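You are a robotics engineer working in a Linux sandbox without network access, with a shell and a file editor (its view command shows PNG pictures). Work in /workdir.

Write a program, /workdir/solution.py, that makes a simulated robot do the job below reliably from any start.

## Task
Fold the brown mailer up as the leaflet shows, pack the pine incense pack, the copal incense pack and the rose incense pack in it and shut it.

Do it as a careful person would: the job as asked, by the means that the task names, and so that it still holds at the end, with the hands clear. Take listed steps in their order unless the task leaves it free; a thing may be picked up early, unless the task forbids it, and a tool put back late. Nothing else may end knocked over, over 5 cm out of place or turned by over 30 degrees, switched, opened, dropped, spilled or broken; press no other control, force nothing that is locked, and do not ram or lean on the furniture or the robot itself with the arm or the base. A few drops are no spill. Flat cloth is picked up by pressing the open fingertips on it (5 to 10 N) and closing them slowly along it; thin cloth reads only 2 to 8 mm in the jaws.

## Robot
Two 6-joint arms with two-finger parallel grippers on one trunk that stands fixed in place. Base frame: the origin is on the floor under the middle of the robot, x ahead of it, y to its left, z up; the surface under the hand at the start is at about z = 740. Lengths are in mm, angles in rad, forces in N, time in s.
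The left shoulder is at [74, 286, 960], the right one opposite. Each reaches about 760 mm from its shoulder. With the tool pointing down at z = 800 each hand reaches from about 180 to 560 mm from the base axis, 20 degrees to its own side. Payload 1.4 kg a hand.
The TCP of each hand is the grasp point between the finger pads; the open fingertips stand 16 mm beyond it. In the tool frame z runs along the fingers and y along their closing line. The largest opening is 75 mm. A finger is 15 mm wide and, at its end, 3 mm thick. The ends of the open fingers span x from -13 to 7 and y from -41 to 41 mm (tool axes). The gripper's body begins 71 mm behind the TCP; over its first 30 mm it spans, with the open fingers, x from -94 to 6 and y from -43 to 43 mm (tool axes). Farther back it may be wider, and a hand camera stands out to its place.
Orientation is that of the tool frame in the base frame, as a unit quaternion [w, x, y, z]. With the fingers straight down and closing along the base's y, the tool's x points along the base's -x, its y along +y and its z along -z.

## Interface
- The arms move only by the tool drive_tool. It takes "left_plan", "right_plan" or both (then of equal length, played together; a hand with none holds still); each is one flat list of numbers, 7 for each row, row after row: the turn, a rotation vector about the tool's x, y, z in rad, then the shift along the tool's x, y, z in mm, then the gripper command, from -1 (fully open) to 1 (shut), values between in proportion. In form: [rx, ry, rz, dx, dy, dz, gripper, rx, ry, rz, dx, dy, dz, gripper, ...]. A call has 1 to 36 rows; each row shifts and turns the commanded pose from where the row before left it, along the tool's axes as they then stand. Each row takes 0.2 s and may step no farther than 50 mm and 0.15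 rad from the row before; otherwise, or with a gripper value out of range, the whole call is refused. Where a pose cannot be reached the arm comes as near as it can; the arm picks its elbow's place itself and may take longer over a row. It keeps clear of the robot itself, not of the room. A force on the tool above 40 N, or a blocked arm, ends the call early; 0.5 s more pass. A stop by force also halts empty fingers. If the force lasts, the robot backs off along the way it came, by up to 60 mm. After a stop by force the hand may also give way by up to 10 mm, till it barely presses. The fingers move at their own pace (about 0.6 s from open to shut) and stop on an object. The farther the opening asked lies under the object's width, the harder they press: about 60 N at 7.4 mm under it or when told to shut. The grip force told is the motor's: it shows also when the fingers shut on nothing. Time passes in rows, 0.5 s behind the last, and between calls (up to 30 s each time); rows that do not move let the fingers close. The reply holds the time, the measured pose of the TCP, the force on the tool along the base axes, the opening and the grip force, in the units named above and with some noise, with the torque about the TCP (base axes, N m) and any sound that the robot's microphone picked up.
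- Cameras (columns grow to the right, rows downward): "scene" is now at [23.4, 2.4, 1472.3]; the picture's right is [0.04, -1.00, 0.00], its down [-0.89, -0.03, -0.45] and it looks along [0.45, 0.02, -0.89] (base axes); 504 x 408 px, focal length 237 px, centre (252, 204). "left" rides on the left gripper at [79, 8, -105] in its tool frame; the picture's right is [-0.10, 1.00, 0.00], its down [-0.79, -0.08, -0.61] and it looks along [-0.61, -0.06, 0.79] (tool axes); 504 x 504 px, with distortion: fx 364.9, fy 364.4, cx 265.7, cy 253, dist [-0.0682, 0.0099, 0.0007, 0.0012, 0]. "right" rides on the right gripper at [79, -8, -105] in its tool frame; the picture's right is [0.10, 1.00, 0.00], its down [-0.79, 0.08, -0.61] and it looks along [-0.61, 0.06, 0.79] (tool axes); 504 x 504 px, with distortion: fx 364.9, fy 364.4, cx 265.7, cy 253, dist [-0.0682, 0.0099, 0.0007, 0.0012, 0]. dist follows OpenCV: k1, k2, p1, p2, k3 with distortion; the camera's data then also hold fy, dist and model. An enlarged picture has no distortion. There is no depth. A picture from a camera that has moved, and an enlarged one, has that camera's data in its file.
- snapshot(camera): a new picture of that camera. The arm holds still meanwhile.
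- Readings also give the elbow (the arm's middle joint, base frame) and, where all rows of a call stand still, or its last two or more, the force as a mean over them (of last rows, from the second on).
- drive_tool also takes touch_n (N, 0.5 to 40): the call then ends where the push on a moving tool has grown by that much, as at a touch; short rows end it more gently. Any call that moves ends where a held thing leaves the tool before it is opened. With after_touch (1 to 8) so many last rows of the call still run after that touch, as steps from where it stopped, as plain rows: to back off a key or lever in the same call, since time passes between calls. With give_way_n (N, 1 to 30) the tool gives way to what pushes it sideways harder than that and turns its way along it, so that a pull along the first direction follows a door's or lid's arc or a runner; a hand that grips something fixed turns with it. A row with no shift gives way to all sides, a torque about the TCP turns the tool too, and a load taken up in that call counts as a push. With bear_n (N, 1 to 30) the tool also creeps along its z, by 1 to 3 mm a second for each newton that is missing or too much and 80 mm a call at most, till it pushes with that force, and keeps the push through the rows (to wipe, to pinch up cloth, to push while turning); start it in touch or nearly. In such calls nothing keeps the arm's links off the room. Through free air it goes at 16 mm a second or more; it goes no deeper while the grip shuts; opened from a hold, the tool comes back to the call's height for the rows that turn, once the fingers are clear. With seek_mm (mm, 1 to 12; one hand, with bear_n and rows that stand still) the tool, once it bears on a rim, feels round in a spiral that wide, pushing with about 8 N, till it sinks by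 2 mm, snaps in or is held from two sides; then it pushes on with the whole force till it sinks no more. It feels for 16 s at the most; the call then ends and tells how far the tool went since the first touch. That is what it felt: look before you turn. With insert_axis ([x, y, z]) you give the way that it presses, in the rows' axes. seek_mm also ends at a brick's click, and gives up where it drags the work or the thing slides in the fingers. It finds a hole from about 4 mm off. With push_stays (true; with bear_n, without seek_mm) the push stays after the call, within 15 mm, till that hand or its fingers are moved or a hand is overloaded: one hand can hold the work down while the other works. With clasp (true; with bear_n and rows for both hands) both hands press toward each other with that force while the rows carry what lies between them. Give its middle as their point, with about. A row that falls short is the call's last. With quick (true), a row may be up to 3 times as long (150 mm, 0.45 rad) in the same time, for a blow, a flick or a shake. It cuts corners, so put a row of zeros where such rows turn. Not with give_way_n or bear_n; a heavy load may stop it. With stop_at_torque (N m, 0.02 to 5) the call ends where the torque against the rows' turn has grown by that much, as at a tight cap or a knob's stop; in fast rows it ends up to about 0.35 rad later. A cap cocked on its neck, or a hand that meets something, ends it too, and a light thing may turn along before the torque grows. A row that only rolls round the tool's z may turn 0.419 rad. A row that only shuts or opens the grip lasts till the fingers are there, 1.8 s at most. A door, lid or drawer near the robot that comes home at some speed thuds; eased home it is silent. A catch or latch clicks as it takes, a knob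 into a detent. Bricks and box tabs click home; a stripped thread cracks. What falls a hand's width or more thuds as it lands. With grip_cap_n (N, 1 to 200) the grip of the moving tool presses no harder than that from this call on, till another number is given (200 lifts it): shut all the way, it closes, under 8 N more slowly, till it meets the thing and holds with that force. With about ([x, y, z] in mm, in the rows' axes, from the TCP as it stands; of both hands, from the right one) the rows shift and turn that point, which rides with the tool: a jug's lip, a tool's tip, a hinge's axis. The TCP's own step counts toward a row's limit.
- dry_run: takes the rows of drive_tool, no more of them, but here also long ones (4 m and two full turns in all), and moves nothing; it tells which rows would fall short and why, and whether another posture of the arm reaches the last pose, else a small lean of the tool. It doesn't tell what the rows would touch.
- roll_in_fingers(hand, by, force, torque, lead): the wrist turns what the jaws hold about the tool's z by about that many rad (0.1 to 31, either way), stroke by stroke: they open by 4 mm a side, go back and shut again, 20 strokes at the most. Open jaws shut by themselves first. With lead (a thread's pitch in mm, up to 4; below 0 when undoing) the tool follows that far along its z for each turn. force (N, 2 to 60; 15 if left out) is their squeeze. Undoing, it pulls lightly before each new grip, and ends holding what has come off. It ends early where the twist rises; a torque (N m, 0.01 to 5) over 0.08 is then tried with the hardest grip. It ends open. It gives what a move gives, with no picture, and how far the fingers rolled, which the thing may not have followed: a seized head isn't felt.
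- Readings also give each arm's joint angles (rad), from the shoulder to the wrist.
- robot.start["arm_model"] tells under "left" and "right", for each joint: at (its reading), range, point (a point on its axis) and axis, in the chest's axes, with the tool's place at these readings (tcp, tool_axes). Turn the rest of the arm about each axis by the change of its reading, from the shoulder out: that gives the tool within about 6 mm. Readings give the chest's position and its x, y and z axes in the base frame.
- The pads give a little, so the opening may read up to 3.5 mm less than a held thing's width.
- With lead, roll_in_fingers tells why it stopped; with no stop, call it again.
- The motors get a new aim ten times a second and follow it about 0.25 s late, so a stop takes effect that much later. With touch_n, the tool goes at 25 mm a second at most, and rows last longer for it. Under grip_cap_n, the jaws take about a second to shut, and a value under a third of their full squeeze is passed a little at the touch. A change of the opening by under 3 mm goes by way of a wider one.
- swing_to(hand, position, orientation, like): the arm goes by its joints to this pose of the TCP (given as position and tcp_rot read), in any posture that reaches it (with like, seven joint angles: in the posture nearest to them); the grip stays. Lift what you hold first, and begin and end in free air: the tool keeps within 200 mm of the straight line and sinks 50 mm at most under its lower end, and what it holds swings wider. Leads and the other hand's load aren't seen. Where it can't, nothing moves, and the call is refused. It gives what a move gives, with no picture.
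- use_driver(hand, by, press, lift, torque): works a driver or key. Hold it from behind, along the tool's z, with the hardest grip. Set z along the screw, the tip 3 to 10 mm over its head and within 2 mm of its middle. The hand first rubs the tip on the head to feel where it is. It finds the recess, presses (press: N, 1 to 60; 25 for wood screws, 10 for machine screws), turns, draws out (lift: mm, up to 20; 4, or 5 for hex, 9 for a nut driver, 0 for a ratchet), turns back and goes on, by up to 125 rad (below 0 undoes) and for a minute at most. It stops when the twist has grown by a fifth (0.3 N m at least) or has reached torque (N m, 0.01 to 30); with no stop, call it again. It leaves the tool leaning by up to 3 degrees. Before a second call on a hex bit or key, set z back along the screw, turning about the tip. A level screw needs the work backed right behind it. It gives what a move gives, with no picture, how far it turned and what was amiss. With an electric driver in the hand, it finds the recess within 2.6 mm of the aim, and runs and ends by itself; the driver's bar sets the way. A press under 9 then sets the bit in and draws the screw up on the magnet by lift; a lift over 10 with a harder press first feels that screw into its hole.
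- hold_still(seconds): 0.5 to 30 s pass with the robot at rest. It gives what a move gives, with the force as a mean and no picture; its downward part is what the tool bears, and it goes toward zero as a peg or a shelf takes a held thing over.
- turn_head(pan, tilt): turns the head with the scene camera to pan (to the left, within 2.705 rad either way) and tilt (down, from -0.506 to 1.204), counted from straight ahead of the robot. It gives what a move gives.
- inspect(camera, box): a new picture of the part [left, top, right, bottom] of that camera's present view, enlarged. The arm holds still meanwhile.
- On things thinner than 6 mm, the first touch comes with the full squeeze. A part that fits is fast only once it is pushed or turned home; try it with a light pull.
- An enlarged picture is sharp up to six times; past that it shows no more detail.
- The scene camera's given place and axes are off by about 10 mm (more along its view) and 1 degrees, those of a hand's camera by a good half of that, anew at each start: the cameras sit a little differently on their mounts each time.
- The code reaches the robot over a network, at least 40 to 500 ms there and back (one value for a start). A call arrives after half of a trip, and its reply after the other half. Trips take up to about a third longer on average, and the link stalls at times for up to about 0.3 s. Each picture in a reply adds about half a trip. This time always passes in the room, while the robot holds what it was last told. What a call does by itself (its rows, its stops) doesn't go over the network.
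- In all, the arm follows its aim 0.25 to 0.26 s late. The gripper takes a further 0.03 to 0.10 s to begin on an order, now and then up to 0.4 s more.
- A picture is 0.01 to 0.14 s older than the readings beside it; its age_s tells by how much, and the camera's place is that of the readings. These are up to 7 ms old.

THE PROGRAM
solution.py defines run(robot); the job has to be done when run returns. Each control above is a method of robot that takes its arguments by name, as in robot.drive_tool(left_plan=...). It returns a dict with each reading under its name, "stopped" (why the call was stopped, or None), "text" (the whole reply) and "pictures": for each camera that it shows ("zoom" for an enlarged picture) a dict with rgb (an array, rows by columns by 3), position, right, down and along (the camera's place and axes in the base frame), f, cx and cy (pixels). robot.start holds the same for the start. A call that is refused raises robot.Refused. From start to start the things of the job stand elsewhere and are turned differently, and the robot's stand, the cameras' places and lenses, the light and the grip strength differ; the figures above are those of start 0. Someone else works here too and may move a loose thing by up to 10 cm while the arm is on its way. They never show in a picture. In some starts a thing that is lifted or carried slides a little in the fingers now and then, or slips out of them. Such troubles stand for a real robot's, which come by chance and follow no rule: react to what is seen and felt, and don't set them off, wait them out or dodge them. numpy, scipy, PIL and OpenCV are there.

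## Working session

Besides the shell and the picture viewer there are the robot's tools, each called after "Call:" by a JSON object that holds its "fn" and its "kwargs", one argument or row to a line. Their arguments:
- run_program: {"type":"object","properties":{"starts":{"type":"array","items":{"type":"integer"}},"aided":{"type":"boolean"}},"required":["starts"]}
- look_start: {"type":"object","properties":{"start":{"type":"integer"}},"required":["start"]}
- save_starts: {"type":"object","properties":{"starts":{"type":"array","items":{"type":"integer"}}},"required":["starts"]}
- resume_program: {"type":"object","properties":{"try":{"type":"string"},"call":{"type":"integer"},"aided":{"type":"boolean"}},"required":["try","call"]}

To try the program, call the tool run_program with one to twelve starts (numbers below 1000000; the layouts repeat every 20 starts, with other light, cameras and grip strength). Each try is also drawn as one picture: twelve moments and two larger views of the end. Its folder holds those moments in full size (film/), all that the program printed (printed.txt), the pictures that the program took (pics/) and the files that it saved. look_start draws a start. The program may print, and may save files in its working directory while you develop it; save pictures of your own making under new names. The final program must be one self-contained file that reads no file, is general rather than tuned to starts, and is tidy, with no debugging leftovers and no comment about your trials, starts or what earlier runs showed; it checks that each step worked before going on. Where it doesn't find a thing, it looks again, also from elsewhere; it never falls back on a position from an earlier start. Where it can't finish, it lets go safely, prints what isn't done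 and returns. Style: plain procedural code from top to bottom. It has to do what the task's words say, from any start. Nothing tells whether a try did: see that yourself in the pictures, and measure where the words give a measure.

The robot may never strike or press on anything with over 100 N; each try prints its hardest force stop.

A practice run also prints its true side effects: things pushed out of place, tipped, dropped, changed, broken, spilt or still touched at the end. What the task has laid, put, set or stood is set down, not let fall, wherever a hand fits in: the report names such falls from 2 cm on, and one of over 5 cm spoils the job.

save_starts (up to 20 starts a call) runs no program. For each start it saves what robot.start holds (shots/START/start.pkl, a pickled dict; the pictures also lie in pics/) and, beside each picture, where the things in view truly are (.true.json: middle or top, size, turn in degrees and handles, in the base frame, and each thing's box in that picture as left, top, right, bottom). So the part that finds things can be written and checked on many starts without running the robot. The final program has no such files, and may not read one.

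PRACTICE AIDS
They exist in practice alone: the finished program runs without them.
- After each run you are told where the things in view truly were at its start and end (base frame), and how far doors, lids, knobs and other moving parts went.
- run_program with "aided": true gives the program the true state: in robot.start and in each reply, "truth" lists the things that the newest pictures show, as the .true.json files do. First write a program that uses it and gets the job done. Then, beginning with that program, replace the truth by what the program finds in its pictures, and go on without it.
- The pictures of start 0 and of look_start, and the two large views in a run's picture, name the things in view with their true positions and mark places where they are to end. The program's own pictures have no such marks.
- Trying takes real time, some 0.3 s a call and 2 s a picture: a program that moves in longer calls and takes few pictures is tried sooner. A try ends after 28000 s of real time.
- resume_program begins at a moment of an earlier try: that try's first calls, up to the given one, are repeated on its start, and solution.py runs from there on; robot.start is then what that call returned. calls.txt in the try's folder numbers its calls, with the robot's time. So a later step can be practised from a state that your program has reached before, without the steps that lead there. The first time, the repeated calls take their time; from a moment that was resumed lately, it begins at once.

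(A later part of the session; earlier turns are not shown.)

```bash
cd /workdir && cat src/i_shut.py src/j_job.py src/dev.py
```

```text
# ---------------------------------------------------------------- shutting the lid

def press_side(rig, side):
    """Shut fingertips press a side wall's top home again after the ears have lifted it."""
    def goal_at(press):
        return box_goal(rig, mirrored(side, (-8, 108.5, 74)), ry(-14) @ leaning(side, 3, 90, 90), 0.0, vec(0, 0, -press))

    travel(rig, **{side: lifted(goal_at(0), 90)})
    settle(rig, side)
    drive(rig, 70, pause=1, **{side: [goal_at(0), goal_at(26)]})
    DEBUG("   top", tip_in_box(rig, side), live(rig))
    drive(rig, 200, **{side: [goal_at(0), moved(rig, side, goal_at(0), (-10, 10, 30)), moved(rig, side, goal_at(0), (-30, 120, 40))]})


def hold_front(rig, hand):
    """Hold the tray by its front wall with a hand that leans to its own side."""
    def goal_at(inner, gap):
        return box_goal(rig, mirrored(hand, (inner - gap / 2, 40, CARD + 4)), ry(-7) @ leaning(hand, 22, 90, 90), gap)

    travel(rig, **{hand: above(goal_at(-29, 44.0), 100)})
    settle(rig, hand)
    drive(rig, 130, **{hand: [above(goal_at(-29, 44.0), 16)]})
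    drive(rig, 45, **{hand: [above(goal_at(-42, 12.0), 14)]})
    if not 1 < grip(rig, hand, 0.0) < 9:
        raise Stopped("the front wall isn't in the jaws")
    rig["hold"] = hand, goal_at(-48, 0.0), 14
    drive(rig, 100, **{hand: [holding(rig, NO_FORCE)]})
    return goal_at(-32, 36.0)


def pushed_forward(rig, angle):
    """The folds as a push on a flap that has turned by this angle takes the play out of the back wall."""
    share = np.clip(angle / 60, 0, 1)
    return dict(rig["folds"], back=rig["folds"]["back"] + share * (88 - rig["folds"]["back"]), lid=rig["folds"]["lid"] + 3 * share)


def fold_wing(rig, side):
    """One fingertip sweeps the wing round; then the jaws pinch it towards the lid, so far that it stays square."""
    rest = rig["folds"][side + " wing"]

    def goal_at(angle, gap=75.0, clear=0.0):
        out = 2.5 + clear + 1.5 * (cos(angle) > 0)
        spot = 172, 102 + 47 * cos(angle) + out * sin(angle), CARD / 2 + 47 * sin(angle) - out * cos(angle) - gap / 2
        tip = on_panel(pushed_forward(rig, angle - rest), "lid", mirrored(side, spot))
        return box_goal(rig, tip, leaning(side, 72, 90, 90), gap)

    start = moved(rig, side, goal_at(min(rest, 80)), (20, 0, 0))
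    travel(rig, **{side: moved(rig, side, start, (0, 50, 0))})
    settle(rig, side)
    drive(rig, 110, **{side: [start]})
    drive(rig, 90, **{side: [goal_at(angle, 75.0, -3) for angle in np.arange(rest, 121, 20)] + [goal_at(135, 52.0)]}); PEEK(rig, 0)
    drive(rig, 50, **{side: [goal_at(148, 34.0), goal_at(165, 16.0)]})
    grip(rig, side, 0.0, 25)
    DEBUG("   wing", in_box(rig["box"], rig["goal"][side][0]) - tip_in_box(rig, side), rig["read"][side + "_opening"], live(rig))
    drive(rig, 140, cap=200, **{side: [goal_at(140, 50.0), goal_at(115), goal_at(90), moved(rig, side, goal_at(90), (0, 90, 0))]})
    rig["folds"][side + " wing"] = 88.0


def fold_tuck(rig, target=104):
    """Take the tuck flap by its side edge and turn it forwards; a push down and back keeps the tray flat and the lid upright."""
    rest = rig["folds"]["tuck"]

    def goal_at(angle, gap=0.0, out=0, push=0.0):
        R, t = placing(dict(pushed_forward(rig, angle - rest), tuck=angle), "tuck")
        axes = R @ rx(-7 * angle / target) @ rz(63 + 9 * angle / target) @ frame((-1, 0, 0), (0, -1, 0))
        return box_goal(rig, R @ (250, 66, CARD / 2) + t - out * axes[:, 2], axes, gap, vec(2.5, 0, -7) * min(push, 1))

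    travel(rig, left=goal_at(rest, 56.0, 110))
    drive(rig, 160, left=[goal_at(rest, 56.0, 55)])
    settle(rig, "left")
    drive(rig, 110, left=[goal_at(rest, 56.0)])
    if not 1 < grip(rig, "left", 0.0) < 9:
        raise Stopped("the tuck flap isn't in the jaws")
    for angles in np.array_split(np.linspace(rest, target, 9), 3):
        drive(rig, 80, pause=1, left=[goal_at(angle, push=(angle - rest) / 50) for angle in angles])
        DEBUG("   tuck", in_box(rig["box"], rig["goal"]["left"][0]) - tip_in_box(rig, "left"), rig["read"]["left_opening"], live(rig))
    after = max(rest, set_after(target - 5))
    drive(rig, 120, left=[goal_at(90, push=0.7), goal_at(70, push=0.3), goal_at(after)])
    grip(rig, "left", 36.0)
    drive(rig, 160, left=[goal_at(after, 36.0, 70)]); PEEK(rig, 0)
    rig["folds"]["tuck"] = after


def cradle_goal(rig, hand, lid, tuck, on_tuck, pitch, press, gap=None):
    """Jaws astride the ridge between lid and tuck flap, one fingertip on each."""
    folds, across = dict(rig["folds"], back=90.0, lid=lid, tuck=tuck), ry(-pitch)[:, 0]
    front = on_panel(folds, "tuck", (210.6 + on_tuck, 0, 0))
    face = panel_directions(folds, "lid")[1]
    gap = gap or (on_panel(folds, "lid", (160, 0, 0)) - front) @ face / (across @ face)
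    return box_goal(rig, front + across * gap / 2, ry(-pitch) @ leaning(hand, 0, 90, 90), gap, vec(-0.1, 0, -1) * press)


def lid_goal(rig, hand, lid, pitch, press, gap):
    """Open jaws whose far fingertip bears on the middle of the lid."""
    touch = on_panel(dict(rig["folds"], back=90.0, lid=lid), "lid", (169, 0, 0))
    return box_goal(rig, touch - ry(-pitch)[:, 0] * gap / 2, ry(-pitch) @ leaning(hand, 0, 90, 90), gap,
                    vec(-0.7 * cos(lid), 0, -1) * press)


# The way down: the folds of lid and tuck flap, the near fingertip's distance from their crease, the hand's lean,
# its push and its opening (0: both fingertips touch).
CRADLE = ((8, 66, 52, 18, 0, 66.0), (14, 82, 53, 12, 1, 66.0), (17, 98, 52, 8, 2, 66.0), (20, 116, 50, 8, 4, 0),
          (27, 119, 50, 13, 6, 0), (36, 120, 50, 17, 6, 0), (45, 120, 49, 21, 6, 0), (53, 119, 46, 24, 7, 0),
          (60, 116, 39, 25, 7, 0))


def lower_lid(rig):
    """One hand's jaws bend the tuck flap in and bring the lid down, so that the flap goes in behind the front wall.

    The other hand guides the wing that stands farther out past its side wall."""
    guide = min(SIDE, key=lambda side: rig["folds"][side + " wing"])
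    hand = OTHER[guide]

    def beside(out):
        return box_goal(rig, mirrored(guide, (14, out, 93)), leaning(guide, 68, 100, 90), 0.0)

    start = cradle_goal(rig, hand, 0, 34, 50, 22, 0, 66.0)
    travel(rig, **{hand: lifted(start, 240), guide: beside(150)})
    drive(rig, 120, **{hand: [start], guide: [beside(125)]})
    settle(rig, hand, guide)
    trim, ahead = rig["trim"][hand], rz(rig["box"][2])[:, 0]
    for step, out in zip(CRADLE, (116, 104, 97, 97, 99, 125, 150, 170, 190)):
        drive(rig, 60, **{hand: [cradle_goal(rig, hand, *step)], guide: [beside(out)]})
        if step[0] > 15:
            rig["trim"][hand] = rig["trim"][hand] + ahead * np.clip(0.7 * ((rig["goal"][hand][0] - tip_pose(rig, hand)[0]) @ ahead - 1), -3, 7)
        DEBUG("   cradle", step[:2], tip_in_box(rig, hand) - in_box(rig["box"], rig["goal"][hand][0]), rig["read"][hand + "_opening"], live(rig))
    for step in ((63, 6, 6, 46.0), (70, -4, 6, 75.0), (84, -6, 9, 75.0), (90, -6, 16, 75.0)):
        rig["trim"][hand] = (rig["trim"][hand] + trim) / 2
        drive(rig, 60, **{hand: [lid_goal(rig, hand, *step)]})
        DEBUG("   lid", step[0], tip_in_box(rig, hand) - in_box(rig["box"], rig["goal"][hand][0]), live(rig))
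    drive(rig, 100, **{hand: [lifted(rig["goal"][hand], 130)]}); PEEK(rig, 0)
    rig["folds"].update(lid=88.0, tuck=90.0)


def press_front(rig):
    """The tuck flap has pushed the front wall out: one hand holds the lid down, the other pushes the wall upright again."""
    def pusher(u, force=0):
        return box_goal(rig, (u, -40, 56), leaning("right", 40, 160, 80), 0.0, vec(force, 0, -0.3 * force))

    hold_down(rig, "left", (-2, 50), leaning("left", 25, 80, 90), 22, level=77)
    travel(rig, right=lifted(pusher(-80), 100))
    drive(rig, 140, right=[pusher(-76)])
    settle(rig, "right")
    drive_held(rig, 50, "right", [pusher(-58, 2), pusher(-51, 11)], pause=2)
    DEBUG("   front", tip_in_box(rig, "right"), tip_in_box(rig, "left"), live(rig))
    drive_held(rig, 90, "right", [pusher(-58), pusher(-80), lifted(pusher(-85), 110)])
    let_go(rig, 130); PEEK(rig, 0)


# ---------------------------------------------------------------- the job

def back_off(rig):
    """After a move that was cut short: open the hands a little, draw them back and up, the holding one last."""
    holder = rig.pop("hold", ("right",))[0]
    for hand in (OTHER[holder], holder):
        tip, R = tip_pose(rig, hand)
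        gap = min(rig["read"][hand + "_opening"] + 18, 75.0)
        if tip[2] < TABLE + 150 or abs(in_box(rig["box"], tip)[1]) < 200:
            back = tip - 60 * R[:, 2], R, gap, NO_FORCE
            try:
                drive(rig, 100, 1, 200, **{hand: [(tip, R, gap, NO_FORCE), back, lifted(back, max(back[0][2] - TABLE, 110))]})
            except Stopped:
                pass
        restart_from_here(rig, hand, gap)


def attempt(rig, step, *args):
    """Do a step; if a move is cut short, back off. Gives what the step gives, or None."""
    try:
        return step(rig, *args)
    except Stopped as stop:
        DEBUG("STOPPED", step.__name__, stop); ALARM(rig)
        back_off(rig)


def review(rig, *unsure):
    stand_aside(rig)
    locate(rig, *unsure)
    CHECK(rig)


def repeat(rig, what, done, unsure, step, *args):
    """Do a step and look at the mailer, until the step's purpose is seen to be met."""
    for _ in range(5):
        if done():
            return
        STAGE(rig, what)
        attempt(rig, step, *args)
        review(rig, *unsure)
    if not done():
        raise Failed(what + " didn't succeed")


def near(rig, place, within):
    return (abs(rig["box"] - place) < within).all()


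def make_room(rig):
    """Lay the packs out of the blank's way; gives the y at which it is to be folded."""
    y, slack = None, 0
    for _ in range(9):
        view, packs = find_packs(rig, 3)
        if len(packs) < 3:
            raise Failed("not all three packs are seen")
        locate(rig)
        if y is not None and not any((oblong(place, *PACK[:2]) & working_room(rig["box"], y, slack + 4)[1]).any() for place in packs):
            return y
        plan = plan_room(rig, view, packs, slack)
        if plan is None:
            y, slack = None, slack + 12
            continue
        y, moves = plan
        DEBUG("   plan", y, slack, [spot for _, _, spot in moves])
        if not all(attempt(rig, move_pack, *move) for move in moves):
            y = None
        elif not moves:
            return y
    raise Failed("the packs could not be laid aside")


def raise_back(rig, place):
    if rig["folds"]["back"] < 12 and not near(rig, place, (22, 35, 9)):
        slide(rig, place)
    elif rig["folds"]["back"] >= 12 or lift_front(rig):
        stand_aside(rig, "left")
        lift_back(rig)


def raise_front(rig):
    if rig["folds"]["front"] > 7 or lift_front(rig):
        stand_aside(rig)
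        hold_down(rig, "left", (4, 6), leaning("left", 19, 25, 88), 23)
        if rig["folds"]["front"] < 35:
            push_front(rig, "right", 90)
        push_front(rig, "right", 113)
        let_go(rig)


def straighten(rig, place):
    take_front(rig, "right", -35)
    carry(rig, rig["box"] * (1, 1, 0), place)
    leave_front(rig)


def fold_side(rig, side):
    """The other hand holds the floor down while this one turns the ears in and rolls the side wall over them."""
    ears = [side + " back ear", side + " front ear"]
    hold_down(rig, *{"left": ("right", (15, -20), leaning("right", 29, 98, 108)), "right": ("left", (0, 25), leaning("left", 28, 95, 95))}[side])
    for _ in range(3):
        for ear in ears:
            if rig["folds"][ear] < 42:
                push_ear(rig, side, ear.split()[1], 105)
        stand_aside(rig, side)
        locate(rig, *ears, "front"); CHECK(rig)
        if min(rig["folds"][ear] for ear in ears) >= 42:
            locked = roll_side(rig, side)
            let_go(rig)
            return locked
    let_go(rig)


def fold_walls(rig):
    y = make_room(rig)
    folds, aslant, straight = rig["folds"], vec(ASLANT[0], y, ASLANT[1]), vec(STRAIGHT, y, 0)
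    repeat(rig, "sliding the blank into reach", lambda: near(rig, aslant, (12, 20, 5)), (), slide, aslant)
    repeat(rig, "raising the back wall", lambda: folds["back"] > 48, ("front", "back"), raise_back, aslant)
    repeat(rig, "raising the front wall", lambda: folds["front"] > 48, ("front", "back"), raise_front)
    repeat(rig, "turning the blank straight", lambda: near(rig, straight, (9, 20, 5)), ("front", "back"), straighten, straight)
    for side in ("right", "left"):
        repeat(rig, "raising the %s side" % side, lambda: folds[side + " inner"] > 10, (), lift_strip, side)
    for side in SIDE:
        STAGE(rig, "folding the %s side" % side)
        if not attempt(rig, fold_side, side):
            raise Failed("the %s side wall didn't lock" % side)
        review(rig, "front", "back")


def square_walls(rig):
    if rig["box"][2] < 40 or rig["folds"]["back"] < 62:
        square_front(rig)
        carry(rig, vec(350, 0, 50))
        prop_lid(rig)
        leave_front(rig)
    take_front(rig, "right")
    carry(rig, TURNED)
    square_back(rig)
    leave_front(rig)


def turn_back(rig):
    """The left hand takes the tray by its front wall, from over the lid if need be, and turns the wall towards the robot."""
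    if rig["box"][2] > 30:
        travel(rig, left=over_lid(rig, 150, 28.0))
        drive(rig, 220, left=[over_lid(rig, -25, 28.0)])
    take_front(rig, "left")
    carry(rig, PACKING)
    leave_front(rig)


def square_tray(rig):
    repeat(rig, "squaring the walls", lambda: rig["folds"]["back"] > 82, (), square_walls)
    repeat(rig, "turning the tray back", lambda: near(rig, PACKING, (14, 20, 7)), (), turn_back)


def pack_all(rig):
    packed = 0
    for _ in range(9):
        STAGE(rig, "pack %d" % packed)
        view, packs = find_packs(rig, 3 - packed)
        locate(rig); CHECK(rig)
        if len(packs) < 3 - packed:
            packed = max(packed, packs_in_tray(rig))
        if len(packs) < 3 - packed:
            raise Failed("a pack isn't seen")
        if packed < 3:
            place = next_pack(view, packs)
            hand = hand_for(rig, place)
            lean = lean_for(hand, place)
            if lean is None:
                raise Failed("a pack lies out of reach")
            if attempt(rig, pick_pack, hand, place, lean) and attempt(rig, put_pack, hand, place, lean, packed):
                packed += 1
        if packed == 3:
            return
    raise Failed("a pack could not be put in")


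def bend_wing(rig, side):
    free = hold_front(rig, OTHER[side])
    fold_wing(rig, side)
    hand, goal, _ = rig.pop("hold")
    drive(rig, 110, **{hand: [goal, above(free, 14), above(free, 110)]})


def shut_lid(rig):
    folds = rig["folds"]
    review(rig)
    repeat(rig, "turning the tray back", lambda: near(rig, PACKING, (20, 25, 9)), (), turn_back)
    STAGE(rig, "tops")
    for side in ("right", "left"):
        attempt(rig, press_side, side)
    review(rig)
    for side in ("right", "left"):
        repeat(rig, "folding the %s wing" % side, lambda: folds[side + " wing"] > 83, (side + " wing",), bend_wing, side)
    repeat(rig, "folding the tuck flap", lambda: folds["tuck"] > 35, ("tuck",), fold_tuck)
    repeat(rig, "lowering the lid", lambda: folds["lid"] > 60, (), lower_lid)
    for presses in range(4):
        seen = lid_in(rig["view"], rig["box"])
        STAGE(rig, "front %s" % seen)
        if seen is None:
            raise Failed("the tuck flap didn't go in behind the front wall")
        if seen["lid"] > 87 and seen["front"] > (85, 85, 82, 78)[presses]:
            return
        if presses < 3:
            attempt(rig, press_front)
            review(rig)
    raise Failed("the lid doesn't stay shut")


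JOB = (("measuring the blank", survey), ("folding the walls", fold_walls), ("squaring the tray", square_tray),
       ("packing the incense", pack_all), ("shutting the lid", shut_lid))


def run(robot):
    rig = new_rig(robot)
    for k, (_, stage) in enumerate(JOB):
        try:
            stage(rig)
        except (Failed, robot.Refused) as trouble:
            DEBUG("FAILED", trouble, WHERE(trouble))
            print("Stopped:", trouble)
            print("Not done:", ", ".join(what for what, _ in JOB[k:]))
            back_off(rig)
            return
    print("The mailer is folded, packed and shut.")

import pickle, os
from PIL import Image
np.set_printoptions(precision=1, suppress=True, linewidth=200)
import builtins
def DEBUG(*a, **k):
    with open("debug.txt", "a") as f: builtins.print(*a, **k, file=f)
START = {}
def key_of(robot): return "%.1f_%.1f_%.1f" % tuple(robot.start["pictures"]["scene"]["position"])
def cached(robot):
    rig = new_rig(robot); import glob
    old, _ = pickle.load(open("/workdir/state/cal_" + key_of(robot) + ".pkl", "rb"))
    for k in ("cal", "scene", "box"): rig[k] = old[k]
    centre_on_arms(rig); RIG[0] = rig
    return rig
def resumed(robot, start, box, **folds):
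    rig = new_rig(type("S", (), {"start": pickle.load(open("/workdir/shots/%d/start.pkl" % start, "rb"))}))
    key = key_of(rig["robot"]); rig["robot"] = robot; rig["read"] = robot.hold_still(seconds=0.5)
    old, _ = pickle.load(open("/workdir/state/cal_" + key + ".pkl", "rb"))
    for k in ("cal", "scene", "box"): rig[k] = old[k]
    centre_on_arms(rig); RIG[0] = rig; rig["box"] = vec(*box); rig["folds"].update({k.replace("_", " "): v for k, v in folds.items()})
    for h in SIDE: restart_from_here(rig, h, rig["read"][h + "_opening"])
    return rig
LONG = {"front wall": "front", "back wall": "back", "lid": "lid", "tuck flap": "tuck"}
for _s in ("left", "right"):
    for _n, _k in (("front ear", "front ear"), ("back ear", "back ear"), ("outer wall", "outer"), ("wall top", "top"), ("inner wall", "inner"), ("lid wing", "wing")):
        LONG[_s + " " + _n] = _s + " " + _k
def take(rig, T):
    for n, t in T.items():
        if "now" in t and n[13:] in LONG: rig["folds"][LONG[n[13:]]] = t["now"]
def live(rig):
    T = {t["name"]: t for t in rig["read"].get("truth", [])}; m = T.get("brown mailer")
    return " ".join("%s=%.1f" % (SHORT[n[13:]], t["now"]) for n, t in sorted(T.items()) if "now" in t and n[13:] in SHORT and abs(t["now"]) > 0.6) + (" | %.0f %.0f %.0f yaw %.0f tilt %.0f" % (*m["centre"], m["yaw"], m["tilt"]) if m else "")
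def PEEK(rig, hand): DEBUG("      live", live(rig))
def learn(rig): take(rig, {t["name"]: t for t in rig["read"].get("truth", [])})
def focus(rig, at, half=120): truth(rig, "focus", at=at, half=half)
def sync(rig, tag=""):
    take(rig, truth(rig, "%s %.0fs" % (tag, rig["read"]["time"]), half=200))
    import json, glob; TRUE.append((tag, rig["box"].copy(), dict(rig["folds"]), rig["scene"].copy())); pickle.dump(TRUE, open("true.pkl", "wb"))
TRUE = []
def save(rig, name, **extra):
    pickle.dump(({k: v for k, v in rig.items() if k != "robot"}, extra), open(name + ".pkl", "wb"))
def load(robot, path):
    rig, extra = pickle.load(open("/workdir/runs/" + path + ".pkl", "rb"))
    rig["robot"] = robot; RIG[0] = rig; rig.setdefault("clicks", 0); rig.setdefault("packs", [])
    if "goal" not in rig: rig["goal"] = {h: park_pose(h) for h in SIDE}
    if "box" in extra: rig["box"] = extra["box"]
    return rig, extra
SHORT = {"front wall": "F", "back wall": "B", "lid": "LID", "tuck flap": "TUCK"}
for _s in ("left", "right"):
    for _n, _k in (("front ear", "fe"), ("back ear", "be"), ("outer wall", "o"), ("wall top", "t"), ("inner wall", "i"), ("lid wing", "w")):
        SHORT[_s + " " + _n] = _s[0].upper() + _k
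def truth(rig, tag="", cams=("scene",), at=None, half=260):
    T = {}
    for c in cams:
        if c == "scene":
            whole = shifted(rig["head"], rig["scene"])
            centre = in_room(rig["box"], (30, 0, 40) if at is None else at)
            x, y = project(whole, centre)
            w = half * whole["f"][0] / ((centre - whole["p"]) @ whole["R"][:, 2])
            r = rig["robot"].inspect(camera="scene", box=[int(x - w), int(y - 0.81 * w), int(x + w), int(y + 0.81 * w)])
        else:
            r = rig["robot"].snapshot(camera=c)
        for t in r.get("truth", []): T[t["name"]] = t
    o = " ".join("%s=%.1f" % (SHORT[n[13:]], t["now"]) for n, t in sorted(T.items()) if "now" in t and n[13:] in SHORT and abs(t["now"]) > 0.6)
    m = T.get("brown mailer")
    print(tag, "|", o, "|", "%.0f %.0f %.0f yaw %.0f tilt %.0f" % (*m["centre"], m["yaw"], m["tilt"]) if m else "")
    return T
def state(rig, h, tag=""):
    p, R = tip_pose(rig, h)
    DEBUG(tag, h, "aim", in_box(rig["box"], rig["goal"][h][0]), "at", in_box(rig["box"], p), "F", rig["read"][h + "_force"], "gap", rig["read"][h + "_opening"], rig["read"]["stopped"] or "", rig["read"].get("sound", ""))
def bp(rig, p, R, gap=0.0, F=(0, 0, 0)):
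    return in_room(rig["box"], p), rz(rig["box"][2]) @ R, gap, rz(rig["box"][2]) @ F
LOG = []
_drive = drive
STRICT = [True]
def drive(rig, *a, **k):
    try: _drive(rig, *a, **k)
    finally:
        known = ("time", "left_", "right_", "chest", "head", "left joints", "right joints", "stops so far")
        for line in rig["read"]["text"].split("\n"):
            if not line.startswith(known): DEBUG("   !! %.0fs" % rig["read"]["time"], line[:170])
def ALARM(rig):
    state(rig, "left"); state(rig, "right"); ALARMS.append(1)
    if len(ALARMS) > 4: raise Failed("too many stops")
ALARMS = []
STAGES = []
def STAGE(rig, what):
    STAGES.append((what, rig["read"]["time"])); DEBUG("== %s %.0fs call %d" % (what, rig["read"]["time"], rig["robot"].calls)); save(rig, "s%03d" % rig["robot"].calls)
def CHECK(rig):
    T = {t["name"]: t for t in rig["robot"].last_truth}; m = T.get("brown mailer")
    DEBUG("   true", live({"read": {"truth": rig["robot"].last_truth}}), "| mine", rig["box"])
    if m and m["tilt"] > 50: raise Failed("toppled")

def swing(rig, h, g): return travel(rig, **{h: g})
def fg(rig, p, R, gap, side, F=(0, 0, 0)):
    return bp(rig, vec(*p) - R @ (0, side * gap / 2, 0), R, gap, F)

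def fstate(rig, h, side, tag=""):
    p, R = tip_pose(rig, h); g = rig["goal"][h]
    print(tag, h[0], "aim", in_box(rig["box"], g[0] + g[1] @ (0, side * g[2] / 2, 0)), "at", in_box(rig["box"], p + R @ (0, side * g[2] / 2, 0)), "F", rig["read"][h + "_force"], "gap", rig["read"][h + "_opening"], rig["read"]["stopped"] or "", end=" ")


class Spy:
    def __init__(s, robot): s.r = robot; s.log = []; s.calls = 0; s.last_truth = []
    def __getattr__(s, n): return getattr(s.r, n)
    def inspect(s, **k):
        s.calls += 1; r = s.r.inspect(**k); s.last_truth = r.get("truth", []); return r
    def snapshot(s, **k):
        s.calls += 1; return s.r.snapshot(**k)
    def drive_tool(s, **k):
        s.calls += 1
        r = s.r.drive_tool(**k); rig = RIG[0]
        s.log.append((k, {n: v for n, v in r.items() if n not in ("pictures", "truth")}, dict(rig["aim"]), dict(rig["goal"]), rig.get("box"), live({"read": r}))); return r
RIG = [None]
_run, _new_rig = run, new_rig
def new_rig(robot):
    RIG[0] = _new_rig(robot); return RIG[0]
def WHERE(e):
    import traceback; return STAGES[-1:], [f.name + ":%d" % f.lineno for f in traceback.extract_tb(e.__traceback__)][1:7]
def run(robot):
    robot = Spy(robot)
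    try: main(robot)
    except Exception as e:
        import traceback; m = ("EXC", repr(e), STAGES[-1:], [f.name + ":%d" % f.lineno for f in traceback.extract_tb(e.__traceback__)][2:7]); print(*m); DEBUG(*m)
    pickle.dump(robot.log, open("log.pkl", "wb"))

def which(robot):
    import glob
    for f in glob.glob("/workdir/shots/*/start.pkl"):
        if np.allclose(pickle.load(open(f, "rb"))["pictures"]["scene"]["position"], robot.start["pictures"]["scene"]["position"]): return int(f.split("/")[-2])

KEPT = []
def KEEP(rig, view, unsure):
    KEPT.append((rig["read"]["time"], {k: view[k] for k in ("p", "R", "f", "c", "dist", "rgb", "hidden")}, rig["box"].copy(), dict(rig["folds"]), unsure, rig["robot"].last_truth)); pickle.dump(KEPT, open("kept.pkl", "wb"))
```

```bash
cd /workdir && cat src/a_math.py src/c_arm.py
```

```text
"""Fold a roll-end mailer with two arms, pack three incense packs in it and shut it."""
import re
from itertools import islice

import cv2
import numpy as np
from scipy.ndimage import map_coordinates
from scipy.optimize import least_squares
from scipy.spatial.transform import Rotation

# ---------------------------------------------------------------- geometry (mm, degrees)

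TABLE = 740.0
SIDE = {"left": 1, "right": -1}
OTHER = {"left": "right", "right": "left"}
DOWN = np.diag([-1.0, 1.0, -1.0])
TIP = np.array([0.0, 0.0, 16.0])


def vec(*x):
    return np.array(x, float)


def unit(v):
    v = np.asarray(v, float)
    return v / np.linalg.norm(v, axis=-1, keepdims=True)


def rot(w):
    return cv2.Rodrigues(np.asarray(w, float))[0]


def rotvec(R):
    return Rotation.from_matrix(R).as_rotvec()


def turn(axis, degrees):
    return rot(unit(axis) * np.radians(degrees))


def rx(degrees):
    return turn((1, 0, 0), degrees)


def ry(degrees):
    return turn((0, 1, 0), degrees)


def rz(degrees):
    return turn((0, 0, 1), degrees)


def cos(degrees):
    return np.cos(np.radians(degrees))


def sin(degrees):
    return np.sin(np.radians(degrees))


def frame(z, x):
    """Tool axes with the fingers along z and the camera side towards x."""
    z = unit(z)
    x = unit(np.asarray(x, float) - z * (z @ x))
    return np.c_[x, np.cross(z, x), z]


# ---------------------------------------------------------------- arm kinematics

JOINT_POINT = np.array([[0, 0, 0], [20, 0, 0], [20, 0, 264], [-40, 0, 509], [-79.5, 0, 583], [-40, 0, 583]])
JOINT_AXIS = np.array([[0, 0, 1], [0, 1, 0], [0, 1, 0], [0, 1, 0], [1, 0, 0], [0, 0, 1]], float)
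JOINT_LOW = vec(-2.58, -1.535, 0.035, -1.535, -1.535, -2.059)
JOINT_HIGH = vec(2.58, 2.059, 3.054, 1.535, 1.535, 2.059)
LINK_MASS = ((1, (20, 0, 132), 1.5), (2, (-35, 0, 385), 1.0), (3, (-60, 0, 560), 0.5),
             (4, (-45, 0, 590), 0.4), (5, (-40, 0, 660), 0.7))
WRIST_TO_TCP = vec(44, 0, 166.25)


def shoulder(hand):
    return vec(60, 300 * SIDE[hand], 960)


def joints_for(hand, p, R):
    """Joint angles (zero: arm straight up) for a TCP pose; beyond reach, the stretched arm."""
    w = p - R @ WRIST_TO_TCP - shoulder(hand)
    swing = np.arctan2(w[1], w[0])
    local = rot((0, 0, -swing)) @ R
    yaw = -np.arcsin(np.clip(local[1, 2], -1, 1))
    pitch = (np.arctan2(local[0, 2], local[2, 2]) + 0.5) % (2 * np.pi) - 0.5
    rest = (rot((0, pitch, 0)) @ rot((yaw, 0, 0))).T @ local
    x = np.hypot(w[0], w[1]) - 20 - 74 * np.sin(pitch)
    z = w[2] - 74 * np.cos(pitch)
    upper, fore = 264, np.hypot(60, 245)
    bend = np.arccos(np.clip((x * x + z * z - upper ** 2 - fore ** 2) / (2 * upper * fore), -1, 1))
    lift = np.arctan2(x, z) - np.arctan2(fore * np.sin(bend), upper + fore * np.cos(bend))
    elbow = bend + np.arctan2(60, 245)
    return vec(swing, lift, elbow, pitch - lift - elbow, yaw, np.arctan2(rest[1, 0], rest[0, 0]))


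def reach_margin(hand, p, R):
    """How far (rad) the nearest joint is from its end; the stretched elbow counts as an end."""
    q = joints_for(hand, p, R)
    return min((q - JOINT_LOW).min(), (JOINT_HIGH - q).min(), q[2] - 0.45)


# Balls (centre in tool axes from the fingertips, radius) that stand for the hand behind its fingers.
HAND_BALLS = np.array([(x, y, -102, 17) for x in (-8, -80) for y in (-30, 30)]
                      + [(85, 0, -129, 22), (-44, 0, -150, 32), (-44, 0, -185, 45)], float)


def room_margin(tip, R):
    """How far the hand is from the table and from the robot's own plate, which overhangs the table."""
    x, _, z = (tip + HAND_BALLS[:, :3] @ R.T).T
    return (np.minimum(np.maximum(x - 162, z - 852), z - TABLE) - HAND_BALLS[:, 3]).min()


def links_at(hand, q):
    R, t, links = np.eye(3), shoulder(hand), []
    for point, axis, angle in zip(JOINT_POINT, JOINT_AXIS, q):
        step = rot(axis * angle)
        t = t + R @ (point - step @ point)
        R = R @ step
        links.append((R, t))
    return links


def tool_at(hand, q):
    R, t = links_at(hand, q)[-1]
    return t + R @ (JOINT_POINT[5] + WRIST_TO_TCP), R


def weight_torques(hand, q):
    links = links_at(hand, q)
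    points = np.array([t + R @ p for (R, t), p in zip(links, JOINT_POINT)])
    axes = np.array([R @ a for (R, _), a in zip(links, JOINT_AXIS)])
    torque = np.zeros(6)
    for k, centre, mass in LINK_MASS:
        arm = links[k][1] + links[k][0] @ centre - points[:k + 1]
        torque[:k + 1] += 9.81e-3 * mass * (arm[:, 0] * axes[:k + 1, 1] - arm[:, 1] * axes[:k + 1, 0])
    return torque


# ---------------------------------------------------------------- where the arms truly are
# An arm's calibration: joint offsets [0:6], sag of joints 2 to 5 [6:10], turn [10:13] and shift [13:16]
# of its foot, turn [16:19] and shift [19:22] of its camera on the mount.

CALIBRATION_SPREAD = np.r_[[0.05] * 6, 0.003, 0.004, 0.015, 0.015, 0.01, 0.01, 0.03, 20, 20, 5, [0.012] * 3, [6] * 3]
FINGER_CORNER = vec(6.0, 1.5, 15.5)


def camera_mount(hand):
    s = SIDE[hand]
    along = unit((-0.609, -0.0595 * s, 0.791))
    right = unit(np.cross((0, 0, -1), along) * (1, 1, 0))
    return vec(79, 8 * s, -105), np.c_[right, np.cross(along, right), along]


def joint_errors(hand, cal, q):
    return cal[:6] + np.r_[0, cal[6:10] * weight_torques(hand, q)[1:5], 0]


def true_pose(hand, cal, p, R):
    """The TCP's true pose for a pose as the motors read it."""
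    q = joints_for(hand, p, R)
    p, R = tool_at(hand, q + joint_errors(hand, cal, q))
    foot = rot(cal[10:13])
    return foot @ (p - shoulder(hand)) + shoulder(hand) + cal[13:16], foot @ R


def motor_pose(hand, cal, p, R):
    """The pose to command so that the TCP truly is at p, R."""
    foot = rot(cal[10:13])
    q = joints_for(hand, foot.T @ (p - shoulder(hand) - cal[13:16]) + shoulder(hand), foot.T @ R)
    return tool_at(hand, q - joint_errors(hand, cal, q - joint_errors(hand, cal, q)))


def true_mount(hand, cal):
    place, axes = camera_mount(hand)
    return place + cal[19:22], rot(cal[16:19]) @ axes


def true_view(hand, cal, view):
    """A hand camera's view with the camera where it truly is."""
    place, axes = camera_mount(hand)
    R = view["R"] @ axes.T
    R = rot(rotvec(R))
    p, R = true_pose(hand, cal, view["p"] - R @ place, R)
    place, axes = true_mount(hand, cal)
    return dict(view, p=p + R @ place, R=R @ axes)


def fingertip_pixels(views):
    """The two open fingertips, from pictures that show them before changing backgrounds."""
    bright = np.percentile([v["rgb"][..., 0] for v in views], 85, axis=0).astype(np.float32)
    ground = np.percentile(bright[120:260, 150:380], 70)
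    level = (ground + np.median(bright[bright < 0.55 * ground])) / 2
    tips = []
    for left, right in ((90, 265), (275, 470)):
        dark = cv2.resize(bright[:, left:right], None, fx=4, fy=4, interpolation=cv2.INTER_CUBIC) < level
        _, labels = cv2.connectedComponents(dark.astype(np.uint8))
        rows, columns = np.nonzero(labels == np.bincount(labels[1000:][dark[1000:]]).argmax())
        top = rows.min()
        tips.append(((columns[(rows >= top + 6) & (rows <= top + 12)].mean() + 0.5) / 4 + left - 0.5, top / 4 - 0.5))
    return np.array(tips)


def sighting(view, box, edges, x):
    """A camera pose measured on the blank, with the weights that its accuracy deserves."""
    seen = shifted(view, x)
    steps = np.diag([1e-4] * 3 + [0.03] * 3)
    base = edge_misses(seen, box, edges)
    slope = np.array([(edge_misses(shifted(seen, s), box, edges) - base) / s.max() for s in steps]).T
    spread = np.linalg.inv(slope.T @ slope / 0.6 ** 2) + np.diag([0.002] * 3 + [0.6] * 3) ** 2
    return seen["p"], seen["R"], np.linalg.cholesky(np.linalg.inv(spread)).T


def fit_arm(hand, cal, sightings, tips=None):
    """Calibration that explains the sightings [(view as read, place, axes, weights)] and the fingertips."""
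    corners = np.array([FINGER_CORNER * (1, s, 1) + (0, 37.5 * s, 0) for s in (-1, 1)])

    def misses(cal):
        out = [cal / CALIBRATION_SPREAD]
        for view, p, R, weights in sightings:
            model = true_view(hand, cal, view)
            out.append(weights @ np.r_[rotvec(model["R"] @ R.T), model["p"] - p])
        if tips is not None:
            p, R = true_mount(hand, cal)
            out.append((project(dict(sightings[0][0], p=p, R=R), corners) - tips).ravel() / 0.4)
        return np.concatenate(out)

    fit = least_squares(misses, cal, x_scale=CALIBRATION_SPREAD, loss="soft_l1", f_scale=2.5, max_nfev=15)
    return fit.x, fit.fun[22:]


# ---------------------------------------------------------------- moving
# A goal for a hand is (fingertip point, tool axes, opening, force that the tips exert), truly, in the room.

ROW_TIME = 0.2
JOINT_STIFFNESS = vec(80, 80, 80, 13, 13, 13)
NO_FORCE = np.zeros(3)


class Failed(Exception):
    """A step that could not be done."""


class Stopped(Failed):
    """A move that the robot has cut short."""


def new_rig(robot):
    rig = {"robot": robot, "read": robot.start, "head": view_of(robot.start["pictures"]["scene"]),
           "scene": np.zeros(6), "cal": {h: np.zeros(22) for h in SIDE}, "goal": {}, "aim": {}, "trim": {},
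           "box": vec(300, 0, 0), "folds": dict(FLAT), "clicks": 0, "packs": []}
    for hand in SIDE:
        restart_from_here(rig, hand, 75.0)
    return rig


def read_pose(rig, hand):
    w, x, y, z = rig["read"][hand + "_tcp_rot"]
    return np.array(rig["read"][hand + "_position"], float), Rotation.from_quat((x, y, z, w)).as_matrix()


def tip_pose(rig, hand):
    """Where the fingertips are now."""
    p, R = true_pose(hand, rig["cal"][hand], *read_pose(rig, hand))
    return p + R @ TIP, R


def restart_from_here(rig, hand, gap):
    rig["aim"][hand], rig["trim"][hand] = read_pose(rig, hand), np.zeros(3)
    rig["goal"][hand] = (*tip_pose(rig, hand), gap, NO_FORCE)


def command_for(rig, hand, goal):
    """The pose to command for a goal: the soft joints are led ahead by what the force bends them."""
    tip, R, _, force = goal
    p, R = motor_pose(hand, rig["cal"][hand], tip - R @ TIP, R)
    if not force.any():
        return p, R
    q = joints_for(hand, p, R)
    torque = [np.cross(p + R @ TIP - t - L @ point, force) @ L @ axis / 1000
              for (L, t), point, axis in zip(links_at(hand, q), JOINT_POINT, JOINT_AXIS)]
    return tool_at(hand, q + torque / JOINT_STIFFNESS)


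def between(a, b, share):
    return (a[0] + (b[0] - a[0]) * share, a[1] @ rot(rotvec(a[1].T @ b[1]) * share),
            a[2] + (b[2] - a[2]) * share, a[3] + (b[3] - a[3]) * share)


def rows_needed(a, b, speed):
    way = np.linalg.norm(b[0] - a[0]) + 3 * np.linalg.norm(b[3] - a[3])
    return max(1, int(np.ceil(max(way / min(speed * ROW_TIME, 42),
                                  np.linalg.norm(rotvec(a[1].T @ b[1])) / min(speed / 700, 0.135),
                                  abs(b[2] - a[2]) / min(speed * ROW_TIME * 2, 25)) - 1e-6)))


def within_reach(hand, p, R):
    """A pose that the joints allow: the fingertips stay where they are asked, the hand leans if it must."""
    q, low, high = joints_for(hand, p, R), np.maximum(JOINT_LOW, (-9, -9, 0.3, -9, -9, -9)) + 0.02, JOINT_HIGH - 0.02
    if ((q >= low) & (q <= high)).all():
        return p, R

    def misses(q):
        at, axes = tool_at(hand, q)
        return np.r_[at + axes @ TIP - p - R @ TIP, 25 * rotvec(axes @ R.T)]

    return tool_at(hand, least_squares(misses, np.clip(q, low + 1e-3, high - 1e-3), bounds=(low, high), max_nfev=20).x)


def aim_for(rig, hand, goal):
    p, R = command_for(rig, hand, goal)
    return *within_reach(hand, p + rig["trim"][hand], R), goal[2], NO_FORCE


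def reachable(hand, goal, margin=0.1):
    return reach_margin(hand, goal[0] - goal[1] @ TIP, goal[1]) > margin and room_margin(*goal[:2]) > 16


def plan_for(rig, hand, steps):
    rows = []
    for goal, (p, R, gap, _) in steps:
        p0, R0 = rig["aim"][hand]
        rows += [*rotvec(R0.T @ R), *R0.T @ (p - p0), np.clip(1 - gap / 37.5, -1, 1)]
        rig["aim"][hand], rig["goal"][hand] = (p, R), goal
    return [float(x) for x in rows]


def steps_for(rig, speed, paths):
    """Each hand's path cut into rows: the goal and the pose to command for it."""
    steps = {hand: [(rig["goal"][hand], (*rig["aim"][hand], rig["goal"][hand][2], NO_FORCE))] for hand in paths}
    for k in range(max(len(path) for path in paths.values())):
        legs = {hand: (steps[hand][-1][0], path[min(k, len(path) - 1)]) for hand, path in paths.items()}
        count = max(rows_needed(a, b, speed) for a, b in legs.values())
        for i in range(count):
            goals = {hand: between(a, b, (i + 1) / count) for hand, (a, b) in legs.items()}
            aims = {hand: (steps[hand][-1][1], aim_for(rig, hand, goal)) for hand, goal in goals.items()}
            parts = int(max(max(np.linalg.norm(b[0] - a[0]) / 49, np.linalg.norm(rotvec(a[1].T @ b[1])) / 0.148)
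                            for a, b in aims.values())) + 1
            for hand, (a, b) in aims.items():
                steps[hand] += [(goals[hand], between(a, b, (j + 1) / parts)) for j in range(parts)]
    return {hand: rows[1:] for hand, rows in steps.items()}


def drive(rig, speed=120.0, pause=0, cap=None, again=True, **paths):
    """Lead one or both hands through lists of goals, in step, at no more than speed (mm/s).

    After one stop by force, which a brisk touch can cause, the rest of the way is tried more slowly."""
    steps = {hand: rows + rows[-1:] * pause for hand, rows in steps_for(rig, speed, paths).items()}
    count = min(len(rows) for rows in steps.values())
    for first in range(0, count, 36):
        plans = {hand + "_plan": plan_for(rig, hand, rows[first:first + 36]) for hand, rows in steps.items()}
        rig["read"] = rig["robot"].drive_tool(**plans, **({"grip_cap_n": cap} if cap else {}))
        rig["clicks"] += "heard: click" in rig["read"]["text"]
        stop = rig["read"]["stopped"] or "".join(re.findall("out of reach.*", rig["read"]["text"]))
        if stop:
            row = re.search(r"row (\d+)", stop)
            done = min(first + int(row.group(1)) if row else count, count) - 1
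            rest = {hand: [rig["goal"][hand]] for hand in SIDE}
            for hand, rows in steps.items():
                rig["goal"][hand], rig["aim"][hand] = rows[done][0], rows[done][1][:2]
                rest[hand] = [goal for goal, _ in rows[done:]]
            if rig["read"]["stopped"]:
                for hand in paths if "left the tool" in stop else SIDE:
                    trim = rig["trim"][hand]
                    restart_from_here(rig, hand, rig["goal"][hand][2])
                    rig["trim"][hand] = trim
            if "left the tool" in stop:
                return drive(rig, speed, again=again, **{hand: rest[hand] for hand in paths})
            if again and "passed its limit" in stop:
                return drive(rig, speed / 2, pause, cap, False, **rest)
            raise Stopped(stop)


def grip(rig, hand, gap, cap=200):
    """Move the fingers alone, pressing no harder than cap (N); gives the opening."""
    tip, R, _, force = rig["goal"][hand]
    rig["goal"][hand] = tip, R, gap, force
    drive(rig, cap=cap, pause=1, **{hand: [rig["goal"][hand]]})
    return rig["read"][hand + "_opening"]


def travel(rig, speed=220.0, pause=0, **goals):
    """A long way through free air: the tips go straight, the wrists turn as their joints allow."""
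    paths = {}
    for hand, goal in goals.items():
        a, b = (joints_for(hand, g[0] - g[1] @ TIP, g[1]) for g in (rig["goal"][hand], goal))
        steps = [between(rig["goal"][hand], goal, share) + (share,) for share in (1 / 3, 2 / 3)]
        paths[hand] = [(p, tool_at(hand, a + (b - a) * share)[1], gap, NO_FORCE) for p, _, gap, _, share in steps] + [goal]
        rig["trim"][hand] = np.zeros(3)
    drive(rig, speed, pause, **paths)


def settle(rig, *hands):
    """In free air: take up most of what the soft joints leave between goal and reading."""
    for hand in hands:
        rig["trim"][hand] = rig["trim"][hand] + 0.6 * np.clip(rig["goal"][hand][0] - tip_pose(rig, hand)[0], -12, 12)
    drive(rig, **{hand: [rig["goal"][hand]] for hand in hands})


def look(rig, hand):
    return true_view(hand, rig["cal"][hand], view_of(rig["robot"].snapshot(camera=hand)["pictures"][hand]))


def look_down(rig, centre, half_width):
    """An enlarged view from the head of the place around a point."""
    whole = shifted(rig["head"], rig["scene"])
    x, y = project(whole, np.asarray(centre, float))
    w = half_width * whole["f"][0] / ((centre - whole["p"]) @ whole["R"][:, 2])
    w = min(w, 250)
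    x, y = np.clip(x, w, 504 - w), np.clip(y, 0.81 * w, 408 - 0.81 * w)
    reply = rig["robot"].inspect(camera="scene", box=[int(x - w), int(y - 0.81 * w), int(x + w), int(y + 0.81 * w)])
    return shifted(view_of(reply["pictures"]["zoom"]), rig["scene"])


def park_pose(hand, wider=0):
    return vec(290 - wider, (430 + wider) * SIDE[hand], 960), rz(-30 * SIDE[hand]) @ DOWN, 75.0, NO_FORCE
```

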